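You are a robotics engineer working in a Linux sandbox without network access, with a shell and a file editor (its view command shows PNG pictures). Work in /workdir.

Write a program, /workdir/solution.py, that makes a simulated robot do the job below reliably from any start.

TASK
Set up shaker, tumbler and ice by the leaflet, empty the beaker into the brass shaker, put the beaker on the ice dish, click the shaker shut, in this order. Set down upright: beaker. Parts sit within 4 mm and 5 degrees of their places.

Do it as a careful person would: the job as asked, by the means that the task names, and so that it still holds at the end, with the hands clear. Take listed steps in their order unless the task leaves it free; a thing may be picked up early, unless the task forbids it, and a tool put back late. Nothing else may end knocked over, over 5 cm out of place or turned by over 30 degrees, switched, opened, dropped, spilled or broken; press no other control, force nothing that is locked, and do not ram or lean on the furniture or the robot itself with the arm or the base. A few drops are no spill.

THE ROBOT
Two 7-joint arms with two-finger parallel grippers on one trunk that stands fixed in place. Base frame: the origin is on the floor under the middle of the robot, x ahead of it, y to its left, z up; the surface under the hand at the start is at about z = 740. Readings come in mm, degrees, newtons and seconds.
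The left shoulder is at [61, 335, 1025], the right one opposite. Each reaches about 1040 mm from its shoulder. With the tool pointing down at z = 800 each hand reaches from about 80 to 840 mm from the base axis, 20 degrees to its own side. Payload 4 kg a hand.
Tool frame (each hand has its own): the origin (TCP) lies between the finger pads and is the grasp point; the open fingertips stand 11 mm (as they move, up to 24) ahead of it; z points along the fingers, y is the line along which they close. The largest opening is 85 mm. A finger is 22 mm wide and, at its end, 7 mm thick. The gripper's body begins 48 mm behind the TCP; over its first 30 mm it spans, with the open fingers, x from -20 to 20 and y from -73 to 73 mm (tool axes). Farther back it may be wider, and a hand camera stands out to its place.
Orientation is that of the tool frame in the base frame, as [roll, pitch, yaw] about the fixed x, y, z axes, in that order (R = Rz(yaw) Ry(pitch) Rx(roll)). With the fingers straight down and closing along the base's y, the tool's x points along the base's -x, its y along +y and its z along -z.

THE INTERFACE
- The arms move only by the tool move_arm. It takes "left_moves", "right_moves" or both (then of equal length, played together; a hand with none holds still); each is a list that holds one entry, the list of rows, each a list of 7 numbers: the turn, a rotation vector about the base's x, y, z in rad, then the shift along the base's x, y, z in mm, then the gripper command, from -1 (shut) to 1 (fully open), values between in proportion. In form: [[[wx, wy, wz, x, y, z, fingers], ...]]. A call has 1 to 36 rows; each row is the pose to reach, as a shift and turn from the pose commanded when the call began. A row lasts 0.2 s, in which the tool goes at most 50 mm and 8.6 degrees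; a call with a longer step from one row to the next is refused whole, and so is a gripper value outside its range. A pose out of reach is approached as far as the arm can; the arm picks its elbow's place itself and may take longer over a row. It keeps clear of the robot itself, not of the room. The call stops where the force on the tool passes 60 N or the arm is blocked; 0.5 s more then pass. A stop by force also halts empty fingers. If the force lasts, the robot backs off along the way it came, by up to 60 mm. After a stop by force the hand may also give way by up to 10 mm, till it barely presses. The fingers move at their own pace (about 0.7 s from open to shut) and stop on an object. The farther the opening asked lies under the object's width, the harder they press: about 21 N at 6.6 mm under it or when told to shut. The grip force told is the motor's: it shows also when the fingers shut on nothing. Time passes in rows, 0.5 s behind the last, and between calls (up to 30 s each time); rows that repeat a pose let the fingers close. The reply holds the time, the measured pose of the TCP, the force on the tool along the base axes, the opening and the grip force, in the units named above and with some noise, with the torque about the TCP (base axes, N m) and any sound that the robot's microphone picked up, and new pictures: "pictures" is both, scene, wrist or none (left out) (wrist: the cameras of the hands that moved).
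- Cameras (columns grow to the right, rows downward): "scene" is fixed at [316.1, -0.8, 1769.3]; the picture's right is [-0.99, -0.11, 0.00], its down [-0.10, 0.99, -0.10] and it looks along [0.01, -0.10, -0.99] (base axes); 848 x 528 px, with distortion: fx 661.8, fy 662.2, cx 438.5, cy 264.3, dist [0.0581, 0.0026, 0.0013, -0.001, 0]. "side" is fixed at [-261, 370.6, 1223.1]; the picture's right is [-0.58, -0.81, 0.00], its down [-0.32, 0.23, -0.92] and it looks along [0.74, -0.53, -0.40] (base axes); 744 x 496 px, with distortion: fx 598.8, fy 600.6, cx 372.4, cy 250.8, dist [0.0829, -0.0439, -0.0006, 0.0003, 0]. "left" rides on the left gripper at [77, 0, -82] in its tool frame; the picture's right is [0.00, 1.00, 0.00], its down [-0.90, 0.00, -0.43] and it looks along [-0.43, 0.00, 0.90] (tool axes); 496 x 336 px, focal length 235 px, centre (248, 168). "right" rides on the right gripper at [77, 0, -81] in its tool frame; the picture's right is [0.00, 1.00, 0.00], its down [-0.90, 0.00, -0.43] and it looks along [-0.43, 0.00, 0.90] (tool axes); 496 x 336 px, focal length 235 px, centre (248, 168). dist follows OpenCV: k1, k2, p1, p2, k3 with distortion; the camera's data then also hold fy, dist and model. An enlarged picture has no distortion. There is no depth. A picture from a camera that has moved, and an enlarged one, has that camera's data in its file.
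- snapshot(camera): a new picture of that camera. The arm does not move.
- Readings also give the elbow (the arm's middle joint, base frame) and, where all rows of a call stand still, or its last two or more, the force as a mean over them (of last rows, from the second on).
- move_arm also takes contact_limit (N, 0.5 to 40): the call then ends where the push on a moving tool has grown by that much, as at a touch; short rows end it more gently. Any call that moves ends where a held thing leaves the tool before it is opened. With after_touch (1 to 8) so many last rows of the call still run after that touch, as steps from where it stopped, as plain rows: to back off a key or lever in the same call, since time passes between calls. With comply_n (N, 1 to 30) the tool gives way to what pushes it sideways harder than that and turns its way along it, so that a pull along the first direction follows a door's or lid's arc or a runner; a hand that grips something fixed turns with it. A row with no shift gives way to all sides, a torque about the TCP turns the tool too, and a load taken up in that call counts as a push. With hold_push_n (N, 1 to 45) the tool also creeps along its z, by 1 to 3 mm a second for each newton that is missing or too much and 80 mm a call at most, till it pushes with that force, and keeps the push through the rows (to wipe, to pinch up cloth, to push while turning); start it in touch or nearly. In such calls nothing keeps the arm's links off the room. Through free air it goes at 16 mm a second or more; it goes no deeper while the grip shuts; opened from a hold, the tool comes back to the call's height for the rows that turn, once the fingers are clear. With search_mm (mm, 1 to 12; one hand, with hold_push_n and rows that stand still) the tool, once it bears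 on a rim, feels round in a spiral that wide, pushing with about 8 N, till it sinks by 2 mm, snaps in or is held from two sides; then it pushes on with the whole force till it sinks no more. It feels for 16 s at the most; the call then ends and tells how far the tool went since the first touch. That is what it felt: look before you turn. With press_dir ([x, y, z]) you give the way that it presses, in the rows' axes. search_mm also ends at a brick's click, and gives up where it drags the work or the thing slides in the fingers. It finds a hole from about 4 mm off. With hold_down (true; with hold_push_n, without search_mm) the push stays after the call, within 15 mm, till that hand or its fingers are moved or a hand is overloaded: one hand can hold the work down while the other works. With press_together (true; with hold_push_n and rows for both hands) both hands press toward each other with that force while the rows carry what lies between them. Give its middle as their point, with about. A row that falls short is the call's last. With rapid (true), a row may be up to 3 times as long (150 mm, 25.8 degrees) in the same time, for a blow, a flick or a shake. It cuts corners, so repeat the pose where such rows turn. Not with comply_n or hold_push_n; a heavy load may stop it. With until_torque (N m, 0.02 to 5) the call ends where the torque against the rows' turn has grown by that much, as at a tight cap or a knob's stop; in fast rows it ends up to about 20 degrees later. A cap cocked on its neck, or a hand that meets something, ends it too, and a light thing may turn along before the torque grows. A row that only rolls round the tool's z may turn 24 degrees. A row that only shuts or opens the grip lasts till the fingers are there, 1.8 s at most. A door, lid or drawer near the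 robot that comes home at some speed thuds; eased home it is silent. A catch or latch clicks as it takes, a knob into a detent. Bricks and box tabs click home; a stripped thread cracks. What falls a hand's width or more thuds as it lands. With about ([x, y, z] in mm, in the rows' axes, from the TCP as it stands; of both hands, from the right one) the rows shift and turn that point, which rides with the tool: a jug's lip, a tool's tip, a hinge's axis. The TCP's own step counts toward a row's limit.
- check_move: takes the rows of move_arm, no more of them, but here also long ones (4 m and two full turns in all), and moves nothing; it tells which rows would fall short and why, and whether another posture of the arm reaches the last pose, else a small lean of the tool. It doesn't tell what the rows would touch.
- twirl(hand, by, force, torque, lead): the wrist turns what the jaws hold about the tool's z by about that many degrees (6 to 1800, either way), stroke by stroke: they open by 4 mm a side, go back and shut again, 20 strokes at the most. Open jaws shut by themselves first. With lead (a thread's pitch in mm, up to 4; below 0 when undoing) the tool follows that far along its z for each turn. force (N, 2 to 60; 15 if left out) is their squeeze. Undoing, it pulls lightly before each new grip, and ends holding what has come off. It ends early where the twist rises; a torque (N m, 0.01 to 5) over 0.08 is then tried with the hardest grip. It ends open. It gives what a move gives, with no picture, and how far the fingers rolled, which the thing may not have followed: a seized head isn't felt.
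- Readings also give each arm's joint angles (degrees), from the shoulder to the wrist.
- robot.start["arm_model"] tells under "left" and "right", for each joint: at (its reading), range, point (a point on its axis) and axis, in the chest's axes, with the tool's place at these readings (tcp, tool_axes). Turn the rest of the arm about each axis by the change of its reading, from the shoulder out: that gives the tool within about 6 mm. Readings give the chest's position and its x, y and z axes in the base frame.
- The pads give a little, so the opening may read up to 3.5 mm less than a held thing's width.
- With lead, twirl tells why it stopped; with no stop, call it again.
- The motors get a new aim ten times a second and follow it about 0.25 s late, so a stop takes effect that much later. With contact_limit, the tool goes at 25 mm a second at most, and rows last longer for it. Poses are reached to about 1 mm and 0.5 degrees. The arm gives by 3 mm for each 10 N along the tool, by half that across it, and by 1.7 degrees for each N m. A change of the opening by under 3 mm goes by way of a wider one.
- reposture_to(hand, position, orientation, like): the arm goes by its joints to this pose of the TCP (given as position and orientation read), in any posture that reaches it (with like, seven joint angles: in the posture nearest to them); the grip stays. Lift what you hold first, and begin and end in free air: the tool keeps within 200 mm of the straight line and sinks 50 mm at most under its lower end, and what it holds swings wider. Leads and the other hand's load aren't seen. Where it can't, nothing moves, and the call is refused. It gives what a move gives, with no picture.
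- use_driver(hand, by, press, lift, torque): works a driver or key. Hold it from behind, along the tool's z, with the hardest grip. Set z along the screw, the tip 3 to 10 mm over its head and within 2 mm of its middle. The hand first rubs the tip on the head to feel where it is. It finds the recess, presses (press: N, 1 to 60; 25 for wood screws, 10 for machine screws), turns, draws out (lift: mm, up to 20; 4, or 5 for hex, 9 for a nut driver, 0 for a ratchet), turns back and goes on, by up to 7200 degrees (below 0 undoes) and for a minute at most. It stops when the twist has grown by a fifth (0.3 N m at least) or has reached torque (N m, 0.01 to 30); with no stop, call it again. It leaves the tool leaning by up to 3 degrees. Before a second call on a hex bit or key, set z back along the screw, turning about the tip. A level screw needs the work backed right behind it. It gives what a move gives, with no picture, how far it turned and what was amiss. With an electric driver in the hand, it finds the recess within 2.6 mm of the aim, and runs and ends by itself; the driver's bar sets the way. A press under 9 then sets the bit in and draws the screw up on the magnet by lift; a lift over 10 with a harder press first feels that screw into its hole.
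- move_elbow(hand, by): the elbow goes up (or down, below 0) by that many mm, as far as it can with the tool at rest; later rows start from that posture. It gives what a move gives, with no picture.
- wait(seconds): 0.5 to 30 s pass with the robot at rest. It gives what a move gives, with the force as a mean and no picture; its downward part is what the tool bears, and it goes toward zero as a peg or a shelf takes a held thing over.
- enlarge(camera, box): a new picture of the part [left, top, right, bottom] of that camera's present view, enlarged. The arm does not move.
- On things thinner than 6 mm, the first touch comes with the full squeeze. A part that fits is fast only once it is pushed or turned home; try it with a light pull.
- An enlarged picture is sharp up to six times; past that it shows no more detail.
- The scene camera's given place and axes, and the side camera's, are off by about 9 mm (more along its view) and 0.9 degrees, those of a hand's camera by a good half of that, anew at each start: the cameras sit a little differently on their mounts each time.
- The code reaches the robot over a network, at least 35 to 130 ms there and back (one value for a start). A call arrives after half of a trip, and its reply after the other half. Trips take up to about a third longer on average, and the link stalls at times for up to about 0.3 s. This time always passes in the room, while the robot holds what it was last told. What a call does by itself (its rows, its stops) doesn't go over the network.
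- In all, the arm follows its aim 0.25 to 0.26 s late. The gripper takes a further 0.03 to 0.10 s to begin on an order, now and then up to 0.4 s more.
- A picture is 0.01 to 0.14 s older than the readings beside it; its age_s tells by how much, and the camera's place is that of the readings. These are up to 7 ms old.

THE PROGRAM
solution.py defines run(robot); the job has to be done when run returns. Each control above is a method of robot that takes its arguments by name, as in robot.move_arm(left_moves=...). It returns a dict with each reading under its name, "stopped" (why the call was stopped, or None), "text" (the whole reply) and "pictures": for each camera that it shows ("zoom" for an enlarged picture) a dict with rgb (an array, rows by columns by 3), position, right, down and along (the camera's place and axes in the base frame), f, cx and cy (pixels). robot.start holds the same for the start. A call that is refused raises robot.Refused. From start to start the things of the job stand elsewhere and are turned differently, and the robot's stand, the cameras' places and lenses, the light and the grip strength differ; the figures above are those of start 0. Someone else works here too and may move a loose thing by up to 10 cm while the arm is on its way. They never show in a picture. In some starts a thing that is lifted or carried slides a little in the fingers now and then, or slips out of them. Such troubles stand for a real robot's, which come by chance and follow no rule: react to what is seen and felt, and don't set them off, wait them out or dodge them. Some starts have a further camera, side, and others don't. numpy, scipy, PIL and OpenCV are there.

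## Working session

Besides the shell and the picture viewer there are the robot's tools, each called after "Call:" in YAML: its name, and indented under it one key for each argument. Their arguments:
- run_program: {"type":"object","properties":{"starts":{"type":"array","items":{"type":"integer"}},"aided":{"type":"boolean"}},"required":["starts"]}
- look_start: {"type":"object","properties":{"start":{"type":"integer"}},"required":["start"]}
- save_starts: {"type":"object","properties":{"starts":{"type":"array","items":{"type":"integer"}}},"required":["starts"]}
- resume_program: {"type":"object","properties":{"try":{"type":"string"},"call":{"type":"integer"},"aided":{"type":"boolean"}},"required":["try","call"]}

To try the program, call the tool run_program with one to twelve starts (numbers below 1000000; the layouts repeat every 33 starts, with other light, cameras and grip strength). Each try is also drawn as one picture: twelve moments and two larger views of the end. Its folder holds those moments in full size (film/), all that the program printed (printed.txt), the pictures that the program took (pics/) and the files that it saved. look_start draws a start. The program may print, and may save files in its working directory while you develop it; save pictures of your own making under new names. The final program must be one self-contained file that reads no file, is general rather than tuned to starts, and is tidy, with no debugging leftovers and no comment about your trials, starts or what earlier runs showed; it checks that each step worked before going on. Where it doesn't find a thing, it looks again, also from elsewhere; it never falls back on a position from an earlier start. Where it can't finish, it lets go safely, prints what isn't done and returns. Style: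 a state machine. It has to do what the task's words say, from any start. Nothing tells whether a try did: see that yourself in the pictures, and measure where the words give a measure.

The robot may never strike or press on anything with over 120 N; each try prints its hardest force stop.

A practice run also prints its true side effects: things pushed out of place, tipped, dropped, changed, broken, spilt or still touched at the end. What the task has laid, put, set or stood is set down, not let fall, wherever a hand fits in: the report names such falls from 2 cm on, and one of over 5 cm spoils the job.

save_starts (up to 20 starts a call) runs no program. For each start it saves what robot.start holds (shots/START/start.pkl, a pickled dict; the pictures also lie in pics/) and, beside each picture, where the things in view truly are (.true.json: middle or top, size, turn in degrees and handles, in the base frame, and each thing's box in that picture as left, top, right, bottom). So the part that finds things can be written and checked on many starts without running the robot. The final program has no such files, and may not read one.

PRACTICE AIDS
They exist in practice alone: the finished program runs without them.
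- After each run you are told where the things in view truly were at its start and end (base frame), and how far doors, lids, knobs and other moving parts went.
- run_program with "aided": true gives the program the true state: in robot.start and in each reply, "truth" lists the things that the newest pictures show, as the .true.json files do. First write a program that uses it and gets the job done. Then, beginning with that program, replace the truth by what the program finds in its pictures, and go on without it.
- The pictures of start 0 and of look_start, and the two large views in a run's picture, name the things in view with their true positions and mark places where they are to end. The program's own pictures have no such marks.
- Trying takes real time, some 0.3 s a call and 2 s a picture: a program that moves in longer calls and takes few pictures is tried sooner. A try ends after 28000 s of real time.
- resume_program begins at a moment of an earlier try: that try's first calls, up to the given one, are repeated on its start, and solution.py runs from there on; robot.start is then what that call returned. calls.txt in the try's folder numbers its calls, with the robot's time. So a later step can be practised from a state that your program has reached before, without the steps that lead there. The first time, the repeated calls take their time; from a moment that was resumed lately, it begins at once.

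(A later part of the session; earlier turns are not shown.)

```bash
cd /workdir && cat src/20_view.py src/30_shapes.py
```

```text
# ---------------------------------------------------------------- pictures

class View:
    """A picture free of distortion, with its camera's data."""

    def __init__(self, picture, mount=None, hidden=None):
        self.rgb = picture["rgb"]
        self.f, self.centre = float(picture["f"]), np.array([picture["cx"], picture["cy"]], float) - 0.5
        axes = np.column_stack([picture[name] for name in ("right", "down", "along")])
        self.told = Pose(picture["position"], Rotation.from_matrix(axes).as_matrix())
        self.mount = mount or Pose()
        self.hidden = hidden
        self._slopes = None

    @property
    def camera(self):
        return self.told @ self.mount

    def project(self, points):
        """Pixels and depths of the points."""
        q = self.camera.local(points)
        depth = np.maximum(q[..., 2], 1e-3)
        return self.centre + self.f * q[..., :2] / depth[..., None], depth

    def shows(self, pixels, border=3, masked=True):
        height, width = self.rgb.shape[:2]
        inside = (pixels > border).all(-1) & (pixels < (width - 1 - border, height - 1 - border)).all(-1)
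        if masked and self.hidden is not None:
            at = np.where(inside[..., None], pixels, 0).astype(int)
            inside &= ~self.hidden[at[..., 1], at[..., 0]]
        return inside

    def colours(self, points):
        """Which of the points the picture shows, and the colours there."""
        pixels = self.project(points)[0]
        shown = self.shows(pixels)
        at = np.round(pixels[shown]).astype(int)
        return shown, self.rgb[at[:, 1], at[:, 0]].astype(float)

    @property
    def slopes(self):
        """How colour changes at each pixel: the sums of dx dx, dx dy and dy dy."""
        if self._slopes is None:
            self._slopes = colour_slopes(self.rgb, 0.8)
        return self._slopes

    def warmth_only(self):
        """A copy that shows just how warm each pixel is, so that shadows and gleams make no edges."""
        view = copy(self)
        view.rgb, view._slopes = np.dstack([60 * np.exp(np.clip(warmth(self.rgb), 0.03, 0.25) / 0.25)] * 3), None
        return view

    def plan(self, grid, z, image=None):
        """The picture as a map of the level plane at height z, and where that map is valid."""
        camera = self.camera
        K = np.array([[self.f, 0, self.centre[0]], [0, self.f, self.centre[1]], [0, 0, 1]])
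        onto = np.column_stack([[grid.step, 0, 0], [0, grid.step, 0], np.append(grid.low, z) - camera.p])
        H = K @ camera.R.T @ onto
        free = np.ones(self.rgb.shape[:2], np.uint8) if self.hidden is None else (~self.hidden).astype(np.uint8)
        warped = cv2.warpPerspective(self.rgb if image is None else image, H, grid.size,
                                     flags=cv2.INTER_LINEAR | cv2.WARP_INVERSE_MAP, borderMode=cv2.BORDER_REPLICATE)
        valid = cv2.warpPerspective(free, H, grid.size, flags=cv2.INTER_NEAREST | cv2.WARP_INVERSE_MAP)
        ahead = H[2, 0] * np.arange(grid.size[0]) + H[2, 1] * np.arange(grid.size[1])[:, None] + H[2, 2] > 0
        return warped, (valid > 0) & ahead


class Grid:
    """A level raster; its columns run along x and its rows along y."""

    def __init__(self, low, high, step):
        self.low, self.step = np.array(low[:2], float), step
        self.size = tuple(int(n) + 1 for n in (np.array(high[:2]) - self.low) / step)

    def place(self, row, column, z):
        return np.array([*(self.low + self.step * np.array([column, row])), z])

    def points(self, z):
        rows, columns = np.mgrid[:self.size[1], :self.size[0]] * self.step
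        return np.dstack([columns + self.low[0], rows + self.low[1], np.full(rows.shape, z)])


def colour_slopes(rgb, blur):
    image = cv2.GaussianBlur(np.log(rgb.astype(np.float32) + 25), (0, 0), blur)
    dx, dy = (cv2.Scharr(image, -1, *order, scale=1 / 32) for order in ((1, 0), (0, 1)))
    ones = np.ones((1, 3), np.float32)
    return cv2.merge([cv2.transform(a * b, ones) for a, b in ((dx, dx), (dx, dy), (dy, dy))])


def edge_strength(slopes, nx, ny):
    """How much more the colour changes across the direction (nx, ny) than along it."""
    xx, xy, yy = slopes[..., 0], slopes[..., 1], slopes[..., 2]
    across = np.maximum(nx * nx * xx + 2 * nx * ny * xy + ny * ny * yy, 0)
    return np.sqrt(across) - np.sqrt(np.maximum(xx + yy - across, 0))


def warmth(rgb):
    """Near 0 for grey things and larger for wood and brass."""
    rgb = np.asarray(rgb, np.float32)
    return (rgb[..., 0] - rgb[..., 2]) / (rgb[..., 0] + rgb[..., 2] + 20)


def brassiness(rgb):
    """From 0 for wood and grey things to 1 for brass."""
    rgb = np.asarray(rgb, np.float32)
    yellow = (rgb[..., 1] - rgb[..., 2]) / (rgb[..., 1] + rgb[..., 2] + 12)
    return np.clip((yellow - 0.31) / 0.15, 0, 1)


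def redness(rgb):
    """Larger for the drink than for anything else."""
    rgb = np.asarray(rgb, np.float32)
    return (rgb[..., 0] + rgb[..., 2] - 2 * rgb[..., 1]) / (rgb.sum(-1) + 40)


def peaks(score, count, apart):
    """The highest cells of a map, each some cells apart from the others."""
    score, found = score.astype(np.float32), []
    for _ in range(count):
        row, column = np.unravel_index(np.argmax(score), score.shape)
        found.append((float(score[row, column]), row, column))
        score[max(0, row - apart):row + apart + 1, max(0, column - apart):column + apart + 1] = -np.inf
    return found


# ---------------------------------------------------------------- fitting outlines to edges

class Edges:
    """The picture edges that lie near a shape's outline, as distances in mm across it."""

    KEPT = 5

    def __init__(self, shape, pose, views, reach, others=()):
        parts = [self.search(shape, pose, view, k, reach, others) for k, view in enumerate(views)]
        parts = [part for part in parts if part]
        self.count = sum(len(part[0]) for part in parts)
        if parts:
            self.points, self.normals, self.offsets, self.strengths, self.grain, self.view = (
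                np.concatenate(a) for a in zip(*parts))

    def search(self, shape, pose, view, number, reach, others):
        camera = view.camera
        pixel, depth = view.project(pose(shape.middle))
        if not view.shows(pixel, -view.f * (shape.radius + shape.height) / depth, masked=False):
            return None
        points, tangents = shape.outline(pose.local(camera.p))
        points, tangents = pose(points), tangents @ pose.R.T
        pixels, depth = view.project(points)
        keep = view.shows(pixels) & (depth > 30)
        for other in others:
            keep[keep] = ~other.hides(points[keep], camera.p)
        if keep.sum() < 4:
            return None
        points, tangents, pixels, depth = (a[keep] for a in (points, tangents, pixels, depth))
        normals = unit(np.cross(points - camera.p, tangents))
        flat = (normals @ camera.R)[:, :2]
        grain = depth / view.f * np.linalg.norm(flat, axis=1)
        flat = unit(flat).astype(np.float32)
        span = int(np.clip(reach / np.median(grain), 3, 150)) + 1
        path = pixels[:, None] + np.arange(-span, span + 1)[:, None] * flat[:, None]
        slopes = cv2.remap(view.slopes, path.astype(np.float32), None, cv2.INTER_LINEAR)
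        strength = np.maximum(edge_strength(slopes, flat[:, :1], flat[:, 1:]), 0) * view.shows(path, 1)
        before, here, after = strength[:, :-2], strength[:, 1:-1], strength[:, 2:]
        tops = np.where((here > before) & (here >= after), here, 0)
        where = np.arange(1 - span, span) + 0.5 * (before - after) / np.minimum(before - 2 * here + after, -1e-9)
        best = np.argsort(-tops / (1 + (where / span) ** 2), axis=1)[:, :self.KEPT]
        tops, where = np.take_along_axis(tops, best, 1), np.take_along_axis(where, best, 1)
        offsets = np.where(tops > 0, where, 1e3) * grain[:, None]
        strengths = tops ** 2 / (tops ** 2 + shape.contrast ** 2)
        return points, normals, offsets, strengths, grain, np.full(len(points), number)

    def levers(self, about):
        """How far a shift and a turn about that point carry each point across the outline."""
        return np.hstack([self.normals, np.cross(self.points - about, self.normals)])

    def match(self, moved, slack):
        width = np.hypot(slack, 0.7 * self.grain)
        return self.strengths * np.exp(-0.5 * ((self.offsets - moved[..., None]) / width[:, None]) ** 2), width

    def settle(self, levers, starts, stiffness, slacks, rest=0.0):
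        """From each start, the small move that lays the outline best onto edges; gives the best one."""
        moves = np.array(starts, float)
        for slack in slacks:
            for _ in range(3):
                fit, width = self.match(moves @ levers.T, slack)
                total = fit.sum(2)
                goal = (fit * self.offsets).sum(2) / (total + 1e-9)
                weighted = (total / (total + 0.15) / width ** 2)[:, :, None] * levers
                moves = np.linalg.solve(levers.T @ weighted + np.diag(stiffness),
                                        ((goal[:, None] @ weighted)[:, 0] + stiffness * rest)[..., None])[..., 0]
        merit = self.match(moves @ levers.T, slacks[-1])[0].max(2).sum(1)
        return moves[np.argmax(merit - 0.1 * (moves - rest) ** 2 @ stiffness)]

    def score(self, doubt=0.0):
        """From 0 to 1, how well edges lie on the points; doubt counts as so many points with no edge."""
        if not self.count:
            return 0.0
        return float(self.match(np.zeros(self.count), 0.4)[0].max(1).sum() / (self.count + doubt))


def fit_pose(shape, pose, views, reach, others=(), freedom=None):
    """Fits a pose that is off by up to reach; gives it with the share of its outline that is seen.

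    freedom holds how far the pose is expected to shift along, and turn about, the base's axes.
    """
    freedom = np.array(freedom if freedom is not None else [30, 30, 30, 30, 30, 30], float)
    freedom[3:] = np.radians(freedom[3:])
    spread = np.minimum(freedom, 0.5 * reach / np.array([1, 1, 1] + [1.5 * shape.radius] * 3))
    starts = np.vstack([np.zeros(6), np.random.default_rng(0).normal(size=(11, 6)) * spread])
    done = np.zeros(6)
    for width, slacks in ((1.5 * reach, (reach / 3, reach / 6)), (reach / 2 + 1, (reach / 6, 0.7)), (2, (0.5, 0.3))):
        edges = Edges(shape, pose, views, width, others)
        if edges.count < 12:
            return pose, 0.0
        middle = pose(shape.middle)
        move = edges.settle(edges.levers(middle), starts, 1 / freedom ** 2, slacks, -done)
        pose = pose.turned(Rotation.from_rotvec(move[3:]).as_matrix(), middle).shifted(move[:3])
        done, starts = done + move, np.zeros((1, 6))
    return pose, Edges(shape, pose, views, 2, others).score(0.4 * min(shape.radius, 45) * len(views) ** 0.5)


def fit_mount(shape, pose, views):
    """Corrects the mount that the views share, by a thing that stands level; gives its pose and fit."""
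    mount = views[0].mount
    stiffness = 1 / np.array([20, 20, 1e-3, 1e-5, 1e-5, 0.2, 6, 6, 6, 0.012, 0.012, 0.012]) ** 2
    spread = np.array([8, 8, 0, 0, 0, 0.04, 4, 4, 4, 0.008, 0.008, 0.008])
    starts = np.vstack([np.zeros(12), np.random.default_rng(0).normal(size=(24, 12)) * spread])
    for reach, slacks in ((24, (5, 3, 2)), (5, (2, 1, 0.6)), (2, (0.5, 0.3)), (1.5, (0.3, 0.15))):
        edges = Edges(shape, pose, views, reach)
        if edges.count < 60:
            return pose, 0.0
        by_camera = np.zeros((edges.count, 6))
        for k, view in enumerate(views):
            levers = -edges.levers(view.camera.p)[edges.view == k]
            by_camera[edges.view == k] = np.hstack([levers[:, :3] @ view.camera.R, levers[:, 3:] @ view.camera.R])
        rest = np.concatenate([np.zeros(6), -mount.p, -rotvec(mount.R)])
        move = edges.settle(np.hstack([edges.levers(pose.p), by_camera]), starts, stiffness, slacks, rest)
        starts = np.zeros((1, 12))
        pose = pose.turned(Rotation.from_rotvec(move[3:6]).as_matrix(), pose.p).shifted(move[:3])
        moved = mount @ Pose(move[6:9], Rotation.from_rotvec(move[9:]).as_matrix())
        mount.p, mount.R = moved.p, moved.R
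    return pose, Edges(shape, pose, views, 2).score()


# ---------------------------------------------------------------- shapes
# A shape's origin is the middle of its foot. Its outline, as seen from an eye in its own frame,
# is a set of points with their tangents; its distance is below zero inside it.

def circle(radius, z, count=None, x=0.0):
    count = count or int(max(16, radius * 1.5))
    a = (np.arange(count) + 0.5) * 2 * np.pi / count
    return (np.column_stack([x + radius * np.cos(a), radius * np.sin(a), np.full(count, z)]),
            np.column_stack([-np.sin(a), np.cos(a), np.zeros(count)]))


def stroke(start, end, spacing=4.0):
    start, end = np.array(start, float), np.array(end, float)
    count = int(np.linalg.norm(end - start) / spacing) + 2
    return np.linspace(start, end, count), np.tile(unit(end - start), (count, 1))


def joined(lines):
    return np.vstack([line[0] for line in lines]), np.vstack([line[1] for line in lines])


def only(line, keep):
    return line[0][keep], line[1][keep]


def oblong(half_x, half_y, corner, z, corner_points=12):
    """A level rounded oblong, run anticlockwise."""
    x, y = half_x - corner, half_y - corner
    points, tangents = circle(corner, z, corner_points)
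    corners = (points + np.sign(points) * [x, y, 0], tangents)
    return joined([corners, stroke([half_x, -y, z], [half_x, y, z]), stroke([x, half_y, z], [-x, half_y, z]),
                   stroke([-half_x, y, z], [-half_x, -y, z]), stroke([-x, -half_y, z], [x, -half_y, z])])


def facing(line, eye):
    """How far the eye stands on the outer side of each point of a level, anticlockwise line."""
    return ((eye - line[0]) * np.cross(line[1], UP)).sum(1)


class Block:
    """A shape that fills a box."""

    contrast = 0.04
    clear = False

    def __init__(self, length, width, height):
        self.half = np.array([length, width, height]) / 2
        self.height, self.middle = height, UP * height / 2
        self.radius = float(np.hypot(length, width) / 2)

    def distance(self, points):
        out = np.abs(points - self.middle) - self.half
        return np.linalg.norm(np.maximum(out, 0), axis=-1) + np.minimum(out.max(-1), 0)

    def top(self, points):
        """The height of its upper face at the points' x and y."""
        return np.where((np.abs(points[..., :2]) < self.half[:2]).all(-1), self.height, -1e3)

    def skin(self):
        """Points on its surface, the lowest first."""
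        return self.middle + self.half * [(x, y, z) for z in (-1, 0, 1) for x in (-1, 0, 1) for y in (-1, 0, 1)]


class Stand(Block):
    """The slate stand; its wells are given by their place along it and their radius."""

    WELLS = {"shaker": (48.0, 36.0), "tumbler": (-54.0, 31.8)}
    FLOOR = 7.8

    def outline(self, eye):
        rim = oblong(100, 50, 13, 18.5)
        lines = [only(rim, facing(rim, eye) < 0)]
        for x, radius in self.WELLS.values():
            lip, floor = circle(radius + 0.7, 18.3, x=x), circle(radius, self.FLOOR - 0.3, x=x)
            lines += [only(lip, facing(lip, eye) > 0.08 * eye[2]), only(floor, facing(floor, eye) < -0.05 * eye[2])]
        return joined(lines)


class Dish(Block):
    FLOOR = 4.0

    def outline(self, eye):
        return oblong(94.7, 38.7, 14, 7.3)

    def top(self, points):
        return np.where((np.abs(points[..., :2]) < self.half[:2] - 4).all(-1), self.FLOOR, super().top(points))


class DishByWarmth(Dish):
    """Where its steel ends and the wood begins."""

    contrast = 0.1

    def outline(self, eye):
        return oblong(95.5, 39.5, 14.5, 7.2)


class Cube(Block):
    contrast = 0.02
    clear = True

    def outline(self, eye):
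        seen, lines = eye - self.middle, []
        for along, a, b in ((0, 1, 2), (1, 2, 0), (2, 0, 1)):
            for sa, sb in ((1, 1), (1, -1), (-1, 1), (-1, -1)):
                if sa * seen[a] > 18.5 or sb * seen[b] > 18.5:
                    mid = self.middle + 17.7 * (sa * np.eye(3)[a] + sb * np.eye(3)[b])
                    lines.append(stroke(mid - 14 * np.eye(3)[along], mid + 14 * np.eye(3)[along], 3))
        return joined(lines) if lines else (np.zeros((0, 3)), np.zeros((0, 3)))


class CubeFromAbove(Cube):
    """Its rounded corners tell it from a cube that shows through it."""

    contrast = 0.05

    def outline(self, eye):
        return oblong(18.5, 18.5, 3, 34, 20)


class Leaflet:
    """The card on its easel; its origin is the middle of its lower edge, and it leans back along x."""

    contrast, clear, radius, height = 0.04, False, 290.0, 265.0
    SLOPE = np.array([153.0, 0.0, 265.0])
    middle = SLOPE / 4

    def outline(self, eye):
        side = np.array([0, 210.0, 0])
        return joined([stroke(-side, side, 6)] + [stroke(s * side, s * side + self.SLOPE / 2, 6) for s in (1, -1)])

    def distance(self, points):
        x, y, z = np.moveaxis(points, -1, 0)
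        out = np.stack([points @ unit([-self.SLOPE[2], 0, self.SLOPE[0]]), np.abs(y) - 210, z - 265, x - 200], -1)
        return np.linalg.norm(np.maximum(out, 0), axis=-1) + np.minimum(out.max(-1), 0)


class Round:
    """A body of revolution, by its profile of (radius, height) and the rings that show as edges.

    With a bead, its one ring is the middle of a round rim of that radius.
    """

    def __init__(self, profile, rings, bead=0.0, clear=False):
        self.profile, self.rings, self.bead, self.clear = np.array(profile, float), rings, bead, clear
        self.contrast = 0.03 if clear else 0.04
        self.radius, self.height = self.profile.max(0)
        self.middle = UP * self.height / 2
        steps = np.diff(self.profile, axis=0)
        self.normals = np.vstack([[0, -1], unit(np.column_stack([steps[:, 1], -steps[:, 0]])), [0, 1]])

    def radius_at(self, z):
        return np.interp(z, self.profile[:, 1], self.profile[:, 0])

    def skin(self):
        """Points on its surface, the lowest first."""
        heights = np.union1d(self.profile[:, 1], np.arange(0, self.height, 12))
        return np.vstack([circle(self.radius_at(z), z, 16)[0] for z in heights])

    def near_side(self, eye):
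        """Points on that part of its outer wall which the eye sees."""
        points = []
        for a, b, normal in zip(self.profile, self.profile[1:], self.normals[1:]):
            for radius, z in np.linspace(a, b, int(np.linalg.norm(b - a) / 6) + 2)[1:-1]:
                ring = circle(radius, z, 16)
                square = facing(ring, eye) * normal[0] + (eye[2] - z) * normal[1]
                points.append(ring[0][square > 0.15 * np.linalg.norm(eye)])
        return np.vstack(points)

    def outline(self, eye):
        lines = [] if self.bead else [circle(*ring) for ring in self.rings]
        for k, corner in enumerate(self.profile[:-1]):
            if tuple(corner) not in self.rings:
                ring = circle(*corner)
                out, up = facing(ring, eye), eye[2] - corner[1]
                below, above = (out * n[0] + up * n[1] for n in self.normals[k:k + 2])
                lines.append(only(ring, below * above < 0))
        for a, b, normal in zip(self.profile, self.profile[1:], self.normals[1:]):
            if normal[0] > 0.3 and b[1] - a[1] > 4:
                cosine = (a[0] - normal[1] / normal[0] * (eye[2] - a[1])) / max(np.hypot(*eye[:2]), 1e-6)
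                for side in (1, -1) if abs(cosine) < 0.95 else ():
                    out = level(azimuth_of(eye) + side * np.degrees(np.arccos(cosine)))
                    line = stroke(a[0] * out + a[1] * UP, b[0] * out + b[1] * UP)
                    lines.append(only(line, slice(1, -1)))
        points, tangents = joined(lines)
        ray = points[:, None] + np.geomspace(1.5, 110, 16)[:, None] * unit(eye - points)[:, None]
        z = ray[..., 2]
        inside = (np.hypot(ray[..., 0], ray[..., 1]) < self.radius_at(z) - 0.5) & (z > 0.2) & (z < self.height - 0.2)
        lines = [only((points, tangents), ~inside.any(1))]
        if self.bead:
            points, tangents = circle(*self.rings[0])
            across = self.bead * unit(np.cross(points - eye, tangents))
            under = (eye[2] < self.height) & (facing((points, tangents), eye) < 0)
            lines += [only((points + side * across, tangents), ~under) for side in (1, -1)]
        return joined(lines)

    def distance(self, points):
        r, z = np.hypot(points[..., 0], points[..., 1]), points[..., 2]
        corners = np.vstack([[0, 0], self.profile, [0, self.height]])
        here, least = np.stack([r, z], -1), np.inf
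        for a, b in zip(corners, corners[1:]):
            part = np.clip((here - a) @ (b - a) / ((b - a) @ (b - a)), 0, 1)
            least = np.minimum(least, np.linalg.norm(here - a - part[..., None] * (b - a), axis=-1))
        return np.where((r < self.radius_at(z)) & (z > 0) & (z < self.height), -least, least)


SHAPES = {
    "unseen": Block(1100, 800, 140),
    "board": Block(660, 210, 10),
    "stand": Stand(200, 100, 20),
    "dish": Dish(190, 78, 9),
    "cube": Cube(37, 37, 37),
    "leaflet": Leaflet(),
    "shaker": Round([(33.4, 0), (35.0, 3), (41.5, 117.3)], [(40.5, 116.4)], bead=0.55),
    "tumbler": Round([(29.5, 0), (32.8, 71.5)], [(31.8, 70.4)], bead=1.1, clear=True),
    "beaker": Round([(26.3, 0), (28.8, 111.3)], [(27.8, 110)], bead=1.05, clear=True),
    "strainer": Round([(36, 0), (37.5, 7), (41.1, 7.5), (41.1, 8.4), (5, 8.8), (5, 14), (8, 14.5), (7.6, 26.4), (6.5, 27)],
                      [(41.1, 8.4), (35.4, 8.7), (7.6, 26.4)]),
    "lid": Round([(43.4, 0), (43.4, 10.4), (39.8, 20), (32, 31), (19.8, 41), (19.8, 58)], [(19.15, 57.8)], bead=0.6),
    "cap": Round([(22.3, 0), (22.3, 19.9), (19.9, 23.6), (1, 23.7)], [(22.3, 19.9), (19.9, 23.6)]),
}
# From close by, the tumbler shows best by the dark bands just within its rim and its foot.
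CLOSE_SHAPES = {**SHAPES, "tumbler": Round([(28, 0), (29.5, 1.5), (32.8, 71.5)], [(31, 70.8)], bead=0.9, clear=True)}


class Thing:
    """Something on the table, where it was last seen."""

    def __init__(self, kind, pose, score=1.0):
        self.kind, self.shape, self.pose, self.score = kind, SHAPES[kind], pose, score
        self.size = float(np.hypot(self.shape.radius, self.shape.height / 2))

    @property
    def centre(self):
        return self.pose(self.shape.middle)

    def distance(self, points):
        return self.shape.distance(self.pose.local(points))

    def top(self, points):
        """The height of its upper face over or under the points."""
        local = self.pose.local(points)
        return self.pose(np.column_stack([local[:, :2], self.shape.top(local)]))[:, 2]

    def hides(self, points, eye):
        """Which of the points it keeps the eye from seeing."""
        rays = unit(eye - points)
        nearest = ((self.centre - points) * rays).sum(1)
        hidden = np.linalg.norm(points + np.maximum(nearest, 0)[:, None] * rays - self.centre, axis=1) < self.size
        if hidden.any():
            along = np.maximum(nearest[hidden, None] + np.linspace(-self.size, self.size, 11), 3)
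            probes = points[hidden, None] + along[..., None] * rays[hidden, None]
            hidden[hidden] = (self.distance(probes) < -0.5).any(1)
        return hidden


# ---------------------------------------------------------------- the hand's shape, in the tool frame

CAMERA_PLACE = np.array([77.0, 0.0, -82.0])


def fingertip(opening):
    """How far the fingertips stand ahead of the TCP."""
    return float(np.sqrt(57 ** 2 - (opening / 2 - 6.2) ** 2) - 33)


def finger_parts(opening):
    """Pad, backing, joint and links of a finger on the +y side: a half width in x and corners (y, z)."""
    y, z = opening / 2, fingertip(opening)
    knuckle = np.array([np.interp(opening, [0, 37, 85], [58, 68, 73]), np.interp(opening, [0, 37, 85], [-68, -76, -90])])
    return [(11, [(y, z), (y + 7, z), (y + 7, z - 40), (y, z - 40)]),
            (11, [(y + 7, z - 6), (y + 13.5, z - 7), (y + 13.5, z - 39), (y + 7, z - 39)]),
            (13.5, [(y + 13.5, z - 39), (y + 30, z - 46), (y + 31, z - 55), (y + 13.5, z - 56)]),
            (13.5, [(y + 31, z - 50), tuple(knuckle), tuple(knuckle - [13, 4]), (y + 18, z - 56)]),
            (19.5, [(y + 1, z - 43), (y + 13, z - 41), (19, -85), (7, -85)]),
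            (20, [(0, -55), (24, -55), (38, -85), (0, -85)])]


def finger_mask(view, tool, opening, margin):
    """The pixels of a hand's view that its own fingers cover."""
    mask = np.zeros(view.rgb.shape[:2], np.uint8)
    for half, corners in finger_parts(opening):
        for side in (1, -1):
            points = np.array([[x, side * (y + dy), z + dz] for y, z in corners for x in (-half - margin, half + margin)
                               for dy in (-margin, margin) for dz in (-margin, margin)])
            pixels, depth = view.project(tool(points))
            pixels = np.clip(pixels[depth > 5], -2e4, 2e4).astype(np.int32)
            cv2.fillConvexPoly(mask, cv2.convexHull(pixels), 1)
    return mask > 0


def hand_body(opening):
    """Balls that fill the hand and the wrist, as centres and radii."""
    balls = []
    for half, corners in finger_parts(opening):
        for a, b in zip(corners, corners[1:] + corners[:1]):
            for y, z in np.linspace(a, b, int(np.hypot(a[0] - b[0], a[1] - b[1]) / 9) + 1, endpoint=False):
                balls += [(x, side * y, z, 0) for x in (-half, 0, half) for side in (1, -1)]
    balls += [(0, 0, -112, 40), (0, 0, -145, 45), (0, 0, -185, 47), (0, 0, -230, 47), (0, 0, -275, 50), (0, 0, -315, 55)]
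    balls += [(82 + x, y, -93 + x / 2, 18) for x in (-12, 12) for y in (-12, 12)] + [(55, 0, -125, 18)]
    balls += [(60, y, -185, 28) for y in (-25, 0, 25)] + [(-45, 0, -150, 28)]
    balls = np.array(balls, float)
    return balls[:, :3], balls[:, 3]
```

```bash
cd /workdir && cat src/40_find.py src/50_plan.py
```

```text
# ---------------------------------------------------------------- finding things

GROUND = ("board", "stand", "dish")
LEVEL = [20, 20, 0.01, 0.01, 0.01, 15]
LEVEL_UNTURNED = [20, 20, 0.01, 0.01, 0.01, 0.01]


def blended(views, grid, z, feature):
    """A colour feature on the plane at height z, averaged over the views that show each place."""
    total, count = np.zeros(grid.size[::-1], np.float32), np.zeros(grid.size[::-1], np.float32)
    for view in views:
        image, valid = view.plan(grid, z)
        total += feature(image) * valid
        count += valid
    return np.where(count > 0, total / np.maximum(count, 1), total.sum() / max(count.sum(), 1)).astype(np.float32)


def match_pattern(field, grid, z, pattern, size, yaws, count):
    """The places and yaws where the field is most like pattern(x, y), which is 1, -1 or, to ignore, 0."""
    half = int(size / grid.step)
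    offsets = np.dstack(np.meshgrid(*[np.arange(-half, half + 1) * grid.step] * 2))
    scores = []
    for yaw in yaws:
        kernel = pattern(offsets @ level(yaw)[:2], offsets @ level(yaw + 90)[:2]).astype(np.float32)
        kernel = np.where(kernel > 0, 1 / (kernel > 0).sum(), kernel / (kernel < 0).sum()).astype(np.float32)
        scores.append(cv2.filter2D(field, -1, kernel, borderType=cv2.BORDER_REPLICATE))
    best = np.argmax(scores, 0)
    return [(score, Pose(grid.place(row, column, z), turn(UP, yaws[best[row, column]])))
            for score, row, column in peaks(np.max(scores, 0), count, int(30 / grid.step))]


def patch(x, y, half_x, half_y, border):
    return 2.0 * ((abs(x) < half_x) & (abs(y) < half_y)) - ((abs(x) < half_x + border) & (abs(y) < half_y + border))


def dish_pattern(x, y):
    return patch(x, y, 95, 39, 14)


def stand_pattern(x, y):
    wells = sum(np.hypot(x - at, y) < radius for at, radius in Stand.WELLS.values())
    return np.where(wells, -1, patch(x, y, 100, 50, 8))


def leaflet_pattern(x, y):
    return patch(x - 20, y, 20, 212, 30) * (x < 40)


def greyness(rgb):
    return -np.clip(warmth(rgb), 0.05, 0.35)


def paleness(rgb):
    return greyness(rgb) + np.clip(np.asarray(rgb, np.float32)[..., 2] / 700, 0, 0.2)


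def guess_stand(views):
    """How well the views show something like the stand, and its rough pose."""
    grid = Grid([100, -600], [950, 600], 4.0)
    field = blended(views, grid, TABLE + 30, lambda rgb: greyness(rgb) - rgb[..., 0] / np.float32(900))
    return match_pattern(field, grid, TABLE + 10, stand_pattern, 125, np.arange(0, 360, 10), 1)[0]


class Space:
    """How well some views agree, at each place and height, on a level edge of each direction, and on brass."""

    DIRECTIONS = BRASS = 8
    FULL = 300

    def __init__(self, views, low, high, step, contrast):
        self.grid, self.pad = Grid(low, high, step), int(105 / step)
        self.heights = np.arange(low[2], high[2] + 2 * step, 2 * step)
        columns, rows = self.grid.size
        self.space = np.zeros((len(self.heights), self.BRASS + 1, rows + 2 * self.pad, columns + 2 * self.pad), np.int16)
        total = self.space[:, :, self.pad:-self.pad, self.pad:-self.pad]
        count = np.zeros((len(self.heights), 1, rows, columns), np.int16)
        wide, middle = Grid(np.array(low[:2]) - 40, np.array(high[:2]) + 40, step / 2), self.heights.mean()
        for view in views:
            maps, eye = self.maps(*view.plan(wide, middle), contrast), view.camera.p
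            for k, z in enumerate(self.heights):
                scale = (eye[2] - middle) / (eye[2] - z)
                shift = (eye[:2] + scale * (self.grid.low - eye[:2]) - wide.low) / wide.step
                M = np.column_stack([2 * scale * np.eye(2), shift])
                for layer, source in zip([*total[k], count[k, 0]], maps):
                    layer += cv2.warpAffine(source, M, self.grid.size, flags=cv2.INTER_LINEAR | cv2.WARP_INVERSE_MAP)
        for layer, seen in zip(total, count):
            layer[:] = layer / (seen / np.float32(self.FULL) + 0.6)

    def maps(self, image, valid, contrast):
        slopes, maps = colour_slopes(image, 0.8), []
        valid = cv2.erode(valid.astype(np.uint8), np.ones((7, 7))).astype(np.float32)
        for a in np.arange(self.DIRECTIONS) * np.pi / self.DIRECTIONS:
            strength = np.maximum(edge_strength(slopes, np.float32(np.cos(a)), np.float32(np.sin(a))), 0)
            strength = cv2.dilate(strength / (strength + contrast), np.ones((3, 3)))
            maps.append(cv2.blur(strength, (3, 3)) - 0.7 * cv2.blur(strength, (21, 21)))
        return [(a * valid * self.FULL).astype(np.int16) for a in maps + [cv2.blur(brassiness(image), (5, 5)), 1]]

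    def match(self, poses, count, line=None, inside=(), outside=()):
        """The best places for an edge line, or for brass with none around it, tried in each of the poses."""
        columns, rows = self.grid.size
        scores = np.zeros((len(poses), rows, columns), np.int16)
        for score, pose in zip(scores, poses):
            if line:
                points, tangents = pose(line[0]), line[1] @ pose.R.T
                across = np.arctan2(-tangents[:, 0], tangents[:, 1]) / np.pi * self.DIRECTIONS
                channels = np.round(across).astype(int) % self.DIRECTIONS
            else:
                points = pose(np.vstack([inside, outside]))
                channels = np.full(len(points), self.BRASS)
            layers = np.abs(points[:, 2:] - self.heights).argmin(1)
            cells = self.pad + np.round(points[:, :2] / self.grid.step).astype(int)
            for k, (layer, channel, (x, y)) in enumerate(zip(layers, channels, cells)):
                add = np.add if line or k < len(inside) else np.subtract
                add(score, self.space[layer, channel, y:y + rows, x:x + columns], out=score)
        best = scores.argmax(0)
        return [poses[best[row, column]].shifted(self.grid.place(row, column, 0))
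                for _, row, column in peaks(scores.max(0), count, int(14 / self.grid.step))]


def ground(points, others):
    """The height of the table, board, stand or dish under each point."""
    points = np.atleast_2d(points)
    return np.max([np.full(len(points), TABLE)] + [other.top(points) for other in others if other.kind in GROUND], 0)


def grounded(thing, others):
    """The thing's pose, raised or lowered till it rests on what is under it."""
    skin = thing.shape.skin()
    points = thing.pose(skin - 3 * unit(skin * [1, 1, 0]))
    return thing.pose.shifted(UP * (ground(points, others) - points[:, 2]).max())


def stays_level(shape, pose, others, margin):
    """Whether a thing of this shape, set down level at this pose, has its middle that far within what bears it."""
    foot, under = shape.skin() * [1, 1, 0], [other for other in others if other.kind != "stand"]
    return (ground(pose(circle(margin, 0)[0]), under) > ground(pose(foot), under).max() - 1).all()


def tilted(tilt, azimuth):
    return turn(level(azimuth + 90), tilt)


def grey_share(points, views, limit):
    """In what share of the views that show them the points are less warm than the limit, on average."""
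    grey, count = np.zeros((2, len(points)))
    for view in views:
        shown, colours = view.colours(points)
        grey[shown] += warmth(colours) < limit
        count += shown
    return float(np.mean((grey + 0.05) / (count + 0.1)))


def looks_right(thing, views):
    """From 0 to 1, how well the colours at the thing's pose suit its kind."""
    if thing.kind in ("cube", "stand", "beaker"):
        return 1.0
    if thing.kind == "leaflet":
        margin = stroke([5, -200, 10], [5, 200, 10])
        return float(np.interp(grey_share(thing.pose(margin[0]), views, 0.25), [0.3, 0.9], [0, 1]))
    if thing.kind == "dish":
        lines = [oblong(84, 29, 8, 5), oblong(107, 51, 20, 5)] + [stroke([x, -27, 5], [x, 27, 5]) for x in (-85, 85)]
        within, around, *ends = (grey_share(thing.pose(line[0]), views, 0.14) for line in lines)
        return float(np.interp(min(within, min(ends) + 0.15, 1.3 - around), [0.3, 0.8], [0, 1]))
    sides = [thing.pose(thing.shape.near_side(thing.pose.local(view.camera.p))) for view in views]
    colours = np.vstack([view.colours(side)[1] for view, side in zip(views, sides)])
    if len(colours) < 8:
        return 0.7
    brass = float(np.interp(brassiness(colours).mean(), [0.15, 0.45], [0, 1]))
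    if thing.kind in ("strainer", "tumbler"):
        return (1 - 0.7 * brass) * float(np.interp(np.median(redness(colours)), [0.1, 0.2], [1, 0]))
    return brass


def holds_drink(view, beaker):
    colours = view.colours(beaker.pose(np.vstack([circle(radius, 10, 12)[0] for radius in (6, 12, 18)])))[1]
    return len(colours) > 0 and np.median(redness(colours)) > 0.1


def clashes(thing, others):
    """Whether the thing would take up the room of another one."""
    for other in others:
        if other.kind == "board" or other.kind in GROUND and thing.kind not in ("dish", "leaflet"):
            continue
        a, b = sorted((thing, other), key=lambda one: one.shape.radius)
        if b.distance(a.centre) < (-5 if b.kind == "leaflet" else 0.75 * min(a.shape.radius, a.shape.height / 2)):
            return True
    return False


def opaque(things):
    return [thing for thing in things if not thing.shape.clear and thing.kind not in GROUND]


def fit_resting(kind, guess, views, reach, others):
    """Fits a thing that rests on something; where it stands about level, it is taken to stand level."""
    shape, hiding = SHAPES[kind], opaque(others)
    freedom = {"leaflet": LEVEL, "dish": [20, 20, 6, 5, 5, 10], "cube": [10, 10, 3, 12, 12, 15]}.get(kind)
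    pose, score = fit_pose(shape, guess, views, reach, hiding, freedom)
    if reach > 10:
        pose, score = fit_pose(shape, pose, views, 6, hiding, freedom)
    thing = Thing(kind, pose, score)
    if kind != "leaflet":
        if pose.tilt < 6:
            flat = pose.turned(swing(pose.axis, UP), thing.centre)
            flat, flat_score = fit_pose(shape, flat.at_height(ground(flat.p, others)[0]), views, 3, hiding, LEVEL)
            if flat_score > (0.7 if stays_level(shape, flat, others, 3) else 1.0) * score:
                thing = Thing(kind, flat, max(score, flat_score))
        thing.score *= np.interp(thing.pose.gap(grounded(thing, others))[0], [7, 14], [1, 0.3])
    thing.score *= looks_right(thing, views)
    return thing


class Search:
    """Looks for things in some views of one part of the table."""

    TILTS = {"shaker": (11,), "tumbler": (9, 16), "beaker": (), "strainer": (7, 13), "lid": (9,), "cap": (16,)}

    def __init__(self, views, middle, half):
        self.views, self.low, self.high = views, middle[:2] - half, middle[:2] + half
        self.spaces = {}

    def space(self, fine):
        if fine not in self.spaces:
            bottom, top, step, contrast = (33, 57, 1.4, 0.02) if fine else (8, 132, 2.4, 0.05)
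            self.spaces = {fine: Space(self.views, [*self.low, TABLE + bottom], [*self.high, TABLE + top], step, contrast)}
        return self.spaces[fine]

    def pale(self, z, pattern, size, yaws, count):
        grid = Grid(self.low, self.high, 4.0)
        field = blended(self.views, grid, TABLE + z, paleness)
        return [pose for _, pose in match_pattern(field, grid, TABLE + z, pattern, size, yaws, count)]

    def guesses(self, kind, others):
        """Rough poses, each with how far it may be off."""
        shape = SHAPES[kind]
        if kind == "dish":
            found = self.pale(14, dish_pattern, 125, np.arange(0, 180, 6), 60)
            found = [pose for pose in found if not clashes(Thing(kind, pose), others)]
            return [(pose.at_height(TABLE + z), 7) for pose in found[:6] for z in (0, 10)]
        if kind == "leaflet":
            return [(pose, 16) for pose in self.pale(0, leaflet_pattern, 255, np.arange(-36, 37, 3), 4)]
        if kind == "cube":
            top = joined([stroke(*np.array([[17.7, -14, 36.2], [17.7, 14, 36.2]]) @ turn(UP, a), 3.5) for a in range(0, 360, 90)])
            poses = [Pose(UP * (TABLE + z), turn(UP, yaw)) for z in (0, 10, 14, 18) for yaw in np.arange(0, 90, 7.5)]
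            return [(grounded(Thing(kind, pose), others), 4) for pose in self.space(True).match(poses, 10, top)]
        poses = [Pose(UP * TABLE), Pose(UP * (TABLE + 10))]
        poses += [Pose(UP * (TABLE + 6), tilted(tilt, a)) for tilt in self.TILTS[kind] for a in range(0, 360, 45)]
        rings = joined([circle(*ring, 28) for ring in shape.rings + ([(44, 8)] if kind == "lid" else [])])
        found = [(pose, 5) for pose in self.space(False).match(poses, 6, rings)]
        return found + ([(pose, 14) for pose in self.fallen_shakers()] if kind == "shaker" else [])

    def fallen_shakers(self):
        shape, found = SHAPES["shaker"], []
        inside = [(0, y, z) for y in (-28, -14, 14, 28) for z in range(8, 118, 17)]
        outside = [(0, y, z) for y in (-52, 52) for z in range(8, 118, 17)]
        outside += [(0, y, z) for y in (-25, 0, 25) for z in (-30, -16, 140)]
        for tilt, height in ((87, 37), (55, 59)):
            turns = [tilted(tilt, a) for a in range(0, 360, 12)]
            poses = [Pose(UP * (TABLE + height) - R @ shape.middle, R) for R in turns]
            for pose in self.space(False).match(poses, 2, inside=inside, outside=outside):
                found += [pose, pose.turned(turn(UP, 180), pose(shape.middle))]
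        return found

    def find(self, kind, others, hints=()):
        """The things of this kind that may be there, the likeliest first; hints are poses worth a try."""
        guesses = self.guesses(kind, others) + [(grounded(Thing(kind, pose), others), 11) for pose in hints]
        guesses = [guess for guess in guesses if not clashes(Thing(kind, guess[0]), others)]
        fitted = [fit_resting(kind, guess, self.views, reach, others) for guess, reach in guesses]
        found = []
        for thing in sorted(fitted, key=lambda thing: -thing.score):
            if not clashes(thing, others + found):
                found.append(thing)
        return found


# ---------------------------------------------------------------- planning

class Hold:
    """How a kind of thing is held: the opening on approach, the width held, and the grips.

    A grip is the hand's lean from above towards the side, the TCP's height over the thing's foot,
    how far the TCP stays short of the thing's axis, and what that grip costs.
    """

    def __init__(self, opening, width, yaws, grips):
        self.opening, self.width, self.yaws = opening, width, np.arange(0, 360, yaws)
        self.grips = [(Pose(UP * height, tool_axes(0, lean)) @ Pose(-short * UP), cost)
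                      for lean, height, short, cost in grips]


HOLDS = {
    "shaker": Hold(85, 76, 15, [(70, 62, 4, 0), (80, 60, 0, 0.7), (60, 76, 7, 1), (85, 66, 0, 1.2), (90, 72, 0, 2)]),
    "tumbler": Hold(85, 65, 15, [(0, 47, 0, 0), (20, 50, 0, 1), (-12, 48, 0, 1), (40, 48, 0, 2.5), (68, 48, 0, 4)]),
    "cube": Hold(52, 37, 90, [(0, 47, 0, 0)]),
    "dish": Hold(85, 78, 180, [(0, 16.5, 0, 0), (25, 19, 0, 1), (-15, 18, 0, 1)]),
    "beaker": Hold(85, 56, 15, [(65, 62, 0, 0), (78, 64, 0, 0.7), (52, 68, 0, 1)]),
    "strainer": Hold(36, 16, 15, [(0, 35, 0, 0), (18, 22, 15, 1.5), (-15, 22, 15, 1.5)]),
    "lid": Hold(62, 40, 15, [(0, 62, 0, 0), (18, 50, 14, 1.5), (-15, 50, 14, 1.5)]),
    "cap": Hold(66, 46.5, 15, [(0, 27, 0, 0), (0, 32, 0, 1), (18, 16, 14, 1.5), (-15, 16, 14, 1.5)]),
}
STAND_OFF = 70.0


def about_z(yaw):
    return Pose(R=turn(UP, yaw))


def backed_off(tool, distance=STAND_OFF):
    return tool @ Pose(-distance * UP)


def between_pads(pose, meant):
    """A thing's pose in the tool frame once the pads have centred it and squared it up as it was meant to be."""
    return Pose(pose.p * [1, 0, 1], turn([0, 1, 0], np.degrees(rotvec(pose.R @ meant.R.T)[1])) @ meant.R)


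class Body:
    """The hand at some opening, with the thing it holds, whose pose is in the tool frame."""

    FAR = 70.0

    def __init__(self, opening, held=None):
        self.centres, self.radii = hand_body(opening)
        if held:
            skin = held.pose(held.shape.skin())
            self.centres, self.radii = np.vstack([self.centres, skin]), np.append(self.radii, np.zeros(len(skin)))

    def gaps(self, poses, things):
        """For each pose the gap to the table and to each of the things."""
        points = np.array([pose(self.centres) for pose in poses])
        gaps = [(points[..., 2] - self.radii).min(1) - TABLE]
        for thing in things:
            near = np.linalg.norm(points - thing.centre, axis=-1) - self.radii < thing.size + self.FAR
            distance = np.full(near.shape, np.inf)
            distance[near] = thing.distance(points[near])
            gaps.append((distance - self.radii).min(1))
        return np.minimum(np.transpose(gaps), self.FAR)

    def crowding(self, poses, things):
        """For each pose a cost that grows as the hand gets nearer to things, and is endless where it touches."""
        gaps = self.gaps(poses, things)
        return np.where(gaps.min(1) < 1, np.inf, (40 / (np.maximum(gaps, 0) + 2) ** 1.5).sum(1))


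def strain(arm, poses, postures, margins):
    """A cost for postures near a joint's end, wound up, drawn in, or reaching over to the other side."""
    wrists = np.array([backed_off(pose, WRIST).p for pose in poses])
    wound = (((postures - Kinematics.EASY) / [250, 150, 120, 150, 120, 150, 130]) ** 2).sum(1)
    drawn_in = np.clip((8 - postures[:, 1]) / 10, 0, 1)
    across = np.maximum(0, -arm.sign * wrists[:, 1]) / 120
    at_trunk = (wrists[:, 0] < 200) & (np.abs(wrists[:, 1]) < 260)
    return np.where((margins < 4) | at_trunk, np.inf, (np.maximum(0, 28 - margins) / 10) ** 2 + wound + drawn_in + across)


def effort(arm, poses):
    return strain(arm, poses, *arm.kinematics.easy_postures(poses))


def heading_of(tool):
    return azimuth_of(tool.R[:, 1]) + 90


def crossing(start, end, count, long_way=False):
    """Poses on the line from start to end, turning about the vertical the short or the long way round."""
    spin = wrap(heading_of(end) - heading_of(start))
    spin -= np.copysign(360, spin) * long_way
    unspun = Pose(end.p, turn(UP, -spin) @ end.R)
    between = [(part, start.towards(unspun, part)) for part in np.linspace(0, 1, count)]
    return [Pose(pose.p, turn(UP, spin * part) @ pose.R) for part, pose in between]


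def raised(pose, height):
    return pose.at_height(max(height, pose.p[2]))


def route(body, start, end, things, long_way, room):
    """The lowest way from start to end that goes up, over and down and leaves that much room to the things."""
    count = int(max(start.gap(end)[0] / 20, 30 if long_way else start.gap(end)[1] / 10)) + 2
    for height in np.arange(end.p[2], max(end.p[2] + 1, 1160), 20):
        ends = raised(start, height), raised(end, height)
        if body.gaps(crossing(*ends, count, long_way), things).min() > room:
            return crossing(*ends, 9, long_way) + [end]
    return None


# The beaker's tips: up to just before the drink flows, and then one for each row. The flow starts briskly,
# as a trickle would run down the outer wall, and goes on slowly, as a gush would shift the ice.
TIPS_BEFORE = (0, 12, 24)
TIPS_POURING = (26, 30, 36, 42, 48, 53.5, 57.5, 60, *np.linspace(62, 92, 23), 95, 99, 104, 110, 115)
TIPS = TIPS_BEFORE + (36, 48, 60, 69, 75, 81, 87, 94, 102, 110, 115)
LIP_INSET = 25.0


def pouring_way(shaker, held, yaw, direction, gap, tips=TIPS):
    """Tool poses that tip the held beaker in a direction, its lip over the shaker and its wall a gap off the rim."""
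    ahead, beaker = level(direction), held.shape
    mouth = shaker.pose(UP * shaker.shape.height)
    way = []
    for tip in tips:
        t = np.radians(max(tip, 1))
        over = np.clip((gap + LIP_INSET * np.cos(t)) / np.sin(t), gap, beaker.height + 25)
        lip = mouth + (LIP_INSET - shaker.shape.radius) * ahead + over * UP
        upright = Pose(lip - beaker.radius * ahead - beaker.height * UP, turn(UP, yaw))
        way.append(upright.turned(tilted(tip, direction), lip) @ held.pose.inverse())
    return way


def kind_of(name):
    return name.split()[0]


class Scene:
    """The things on the table, by name, where they were last seen."""

    def __init__(self):
        self.things, self.beaker_full = {}, True

    def __getitem__(self, name):
        return self.things[name]

    def others(self, *names):
        return [thing for name, thing in self.things.items() if name not in names]

    def free_place(self, name, near, within, room):
        """The nearest level place on the board or the table that leaves that much room round the thing."""
        stand, shape = self["stand"].pose, SHAPES[kind_of(name)]
        loose, skin = self.others(name, "board"), shape.skin()
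        shifts = [np.array([x, y, 0.0]) for x, y in product(range(-within, within + 1, 6), repeat=2)]
        for shift in sorted((a for a in shifts if np.linalg.norm(a) <= within), key=np.linalg.norm):
            pose = Pose(near.p + shift, turn(UP, near.yaw))
            pose = pose.at_height(ground(pose.p, [self["board"]])[0])
            in_reach = (np.abs(stand.local(pose.p)[:2]) < (420, 160)).all()
            nearby = (other for other in loose if np.linalg.norm(other.centre - pose.p) < other.size + 2 * shape.radius + room)
            if in_reach and all(other.distance(pose(skin)).min() > room for other in nearby):
                if stays_level(shape, pose, self.others(name), 16):
                    return pose
        return None
```

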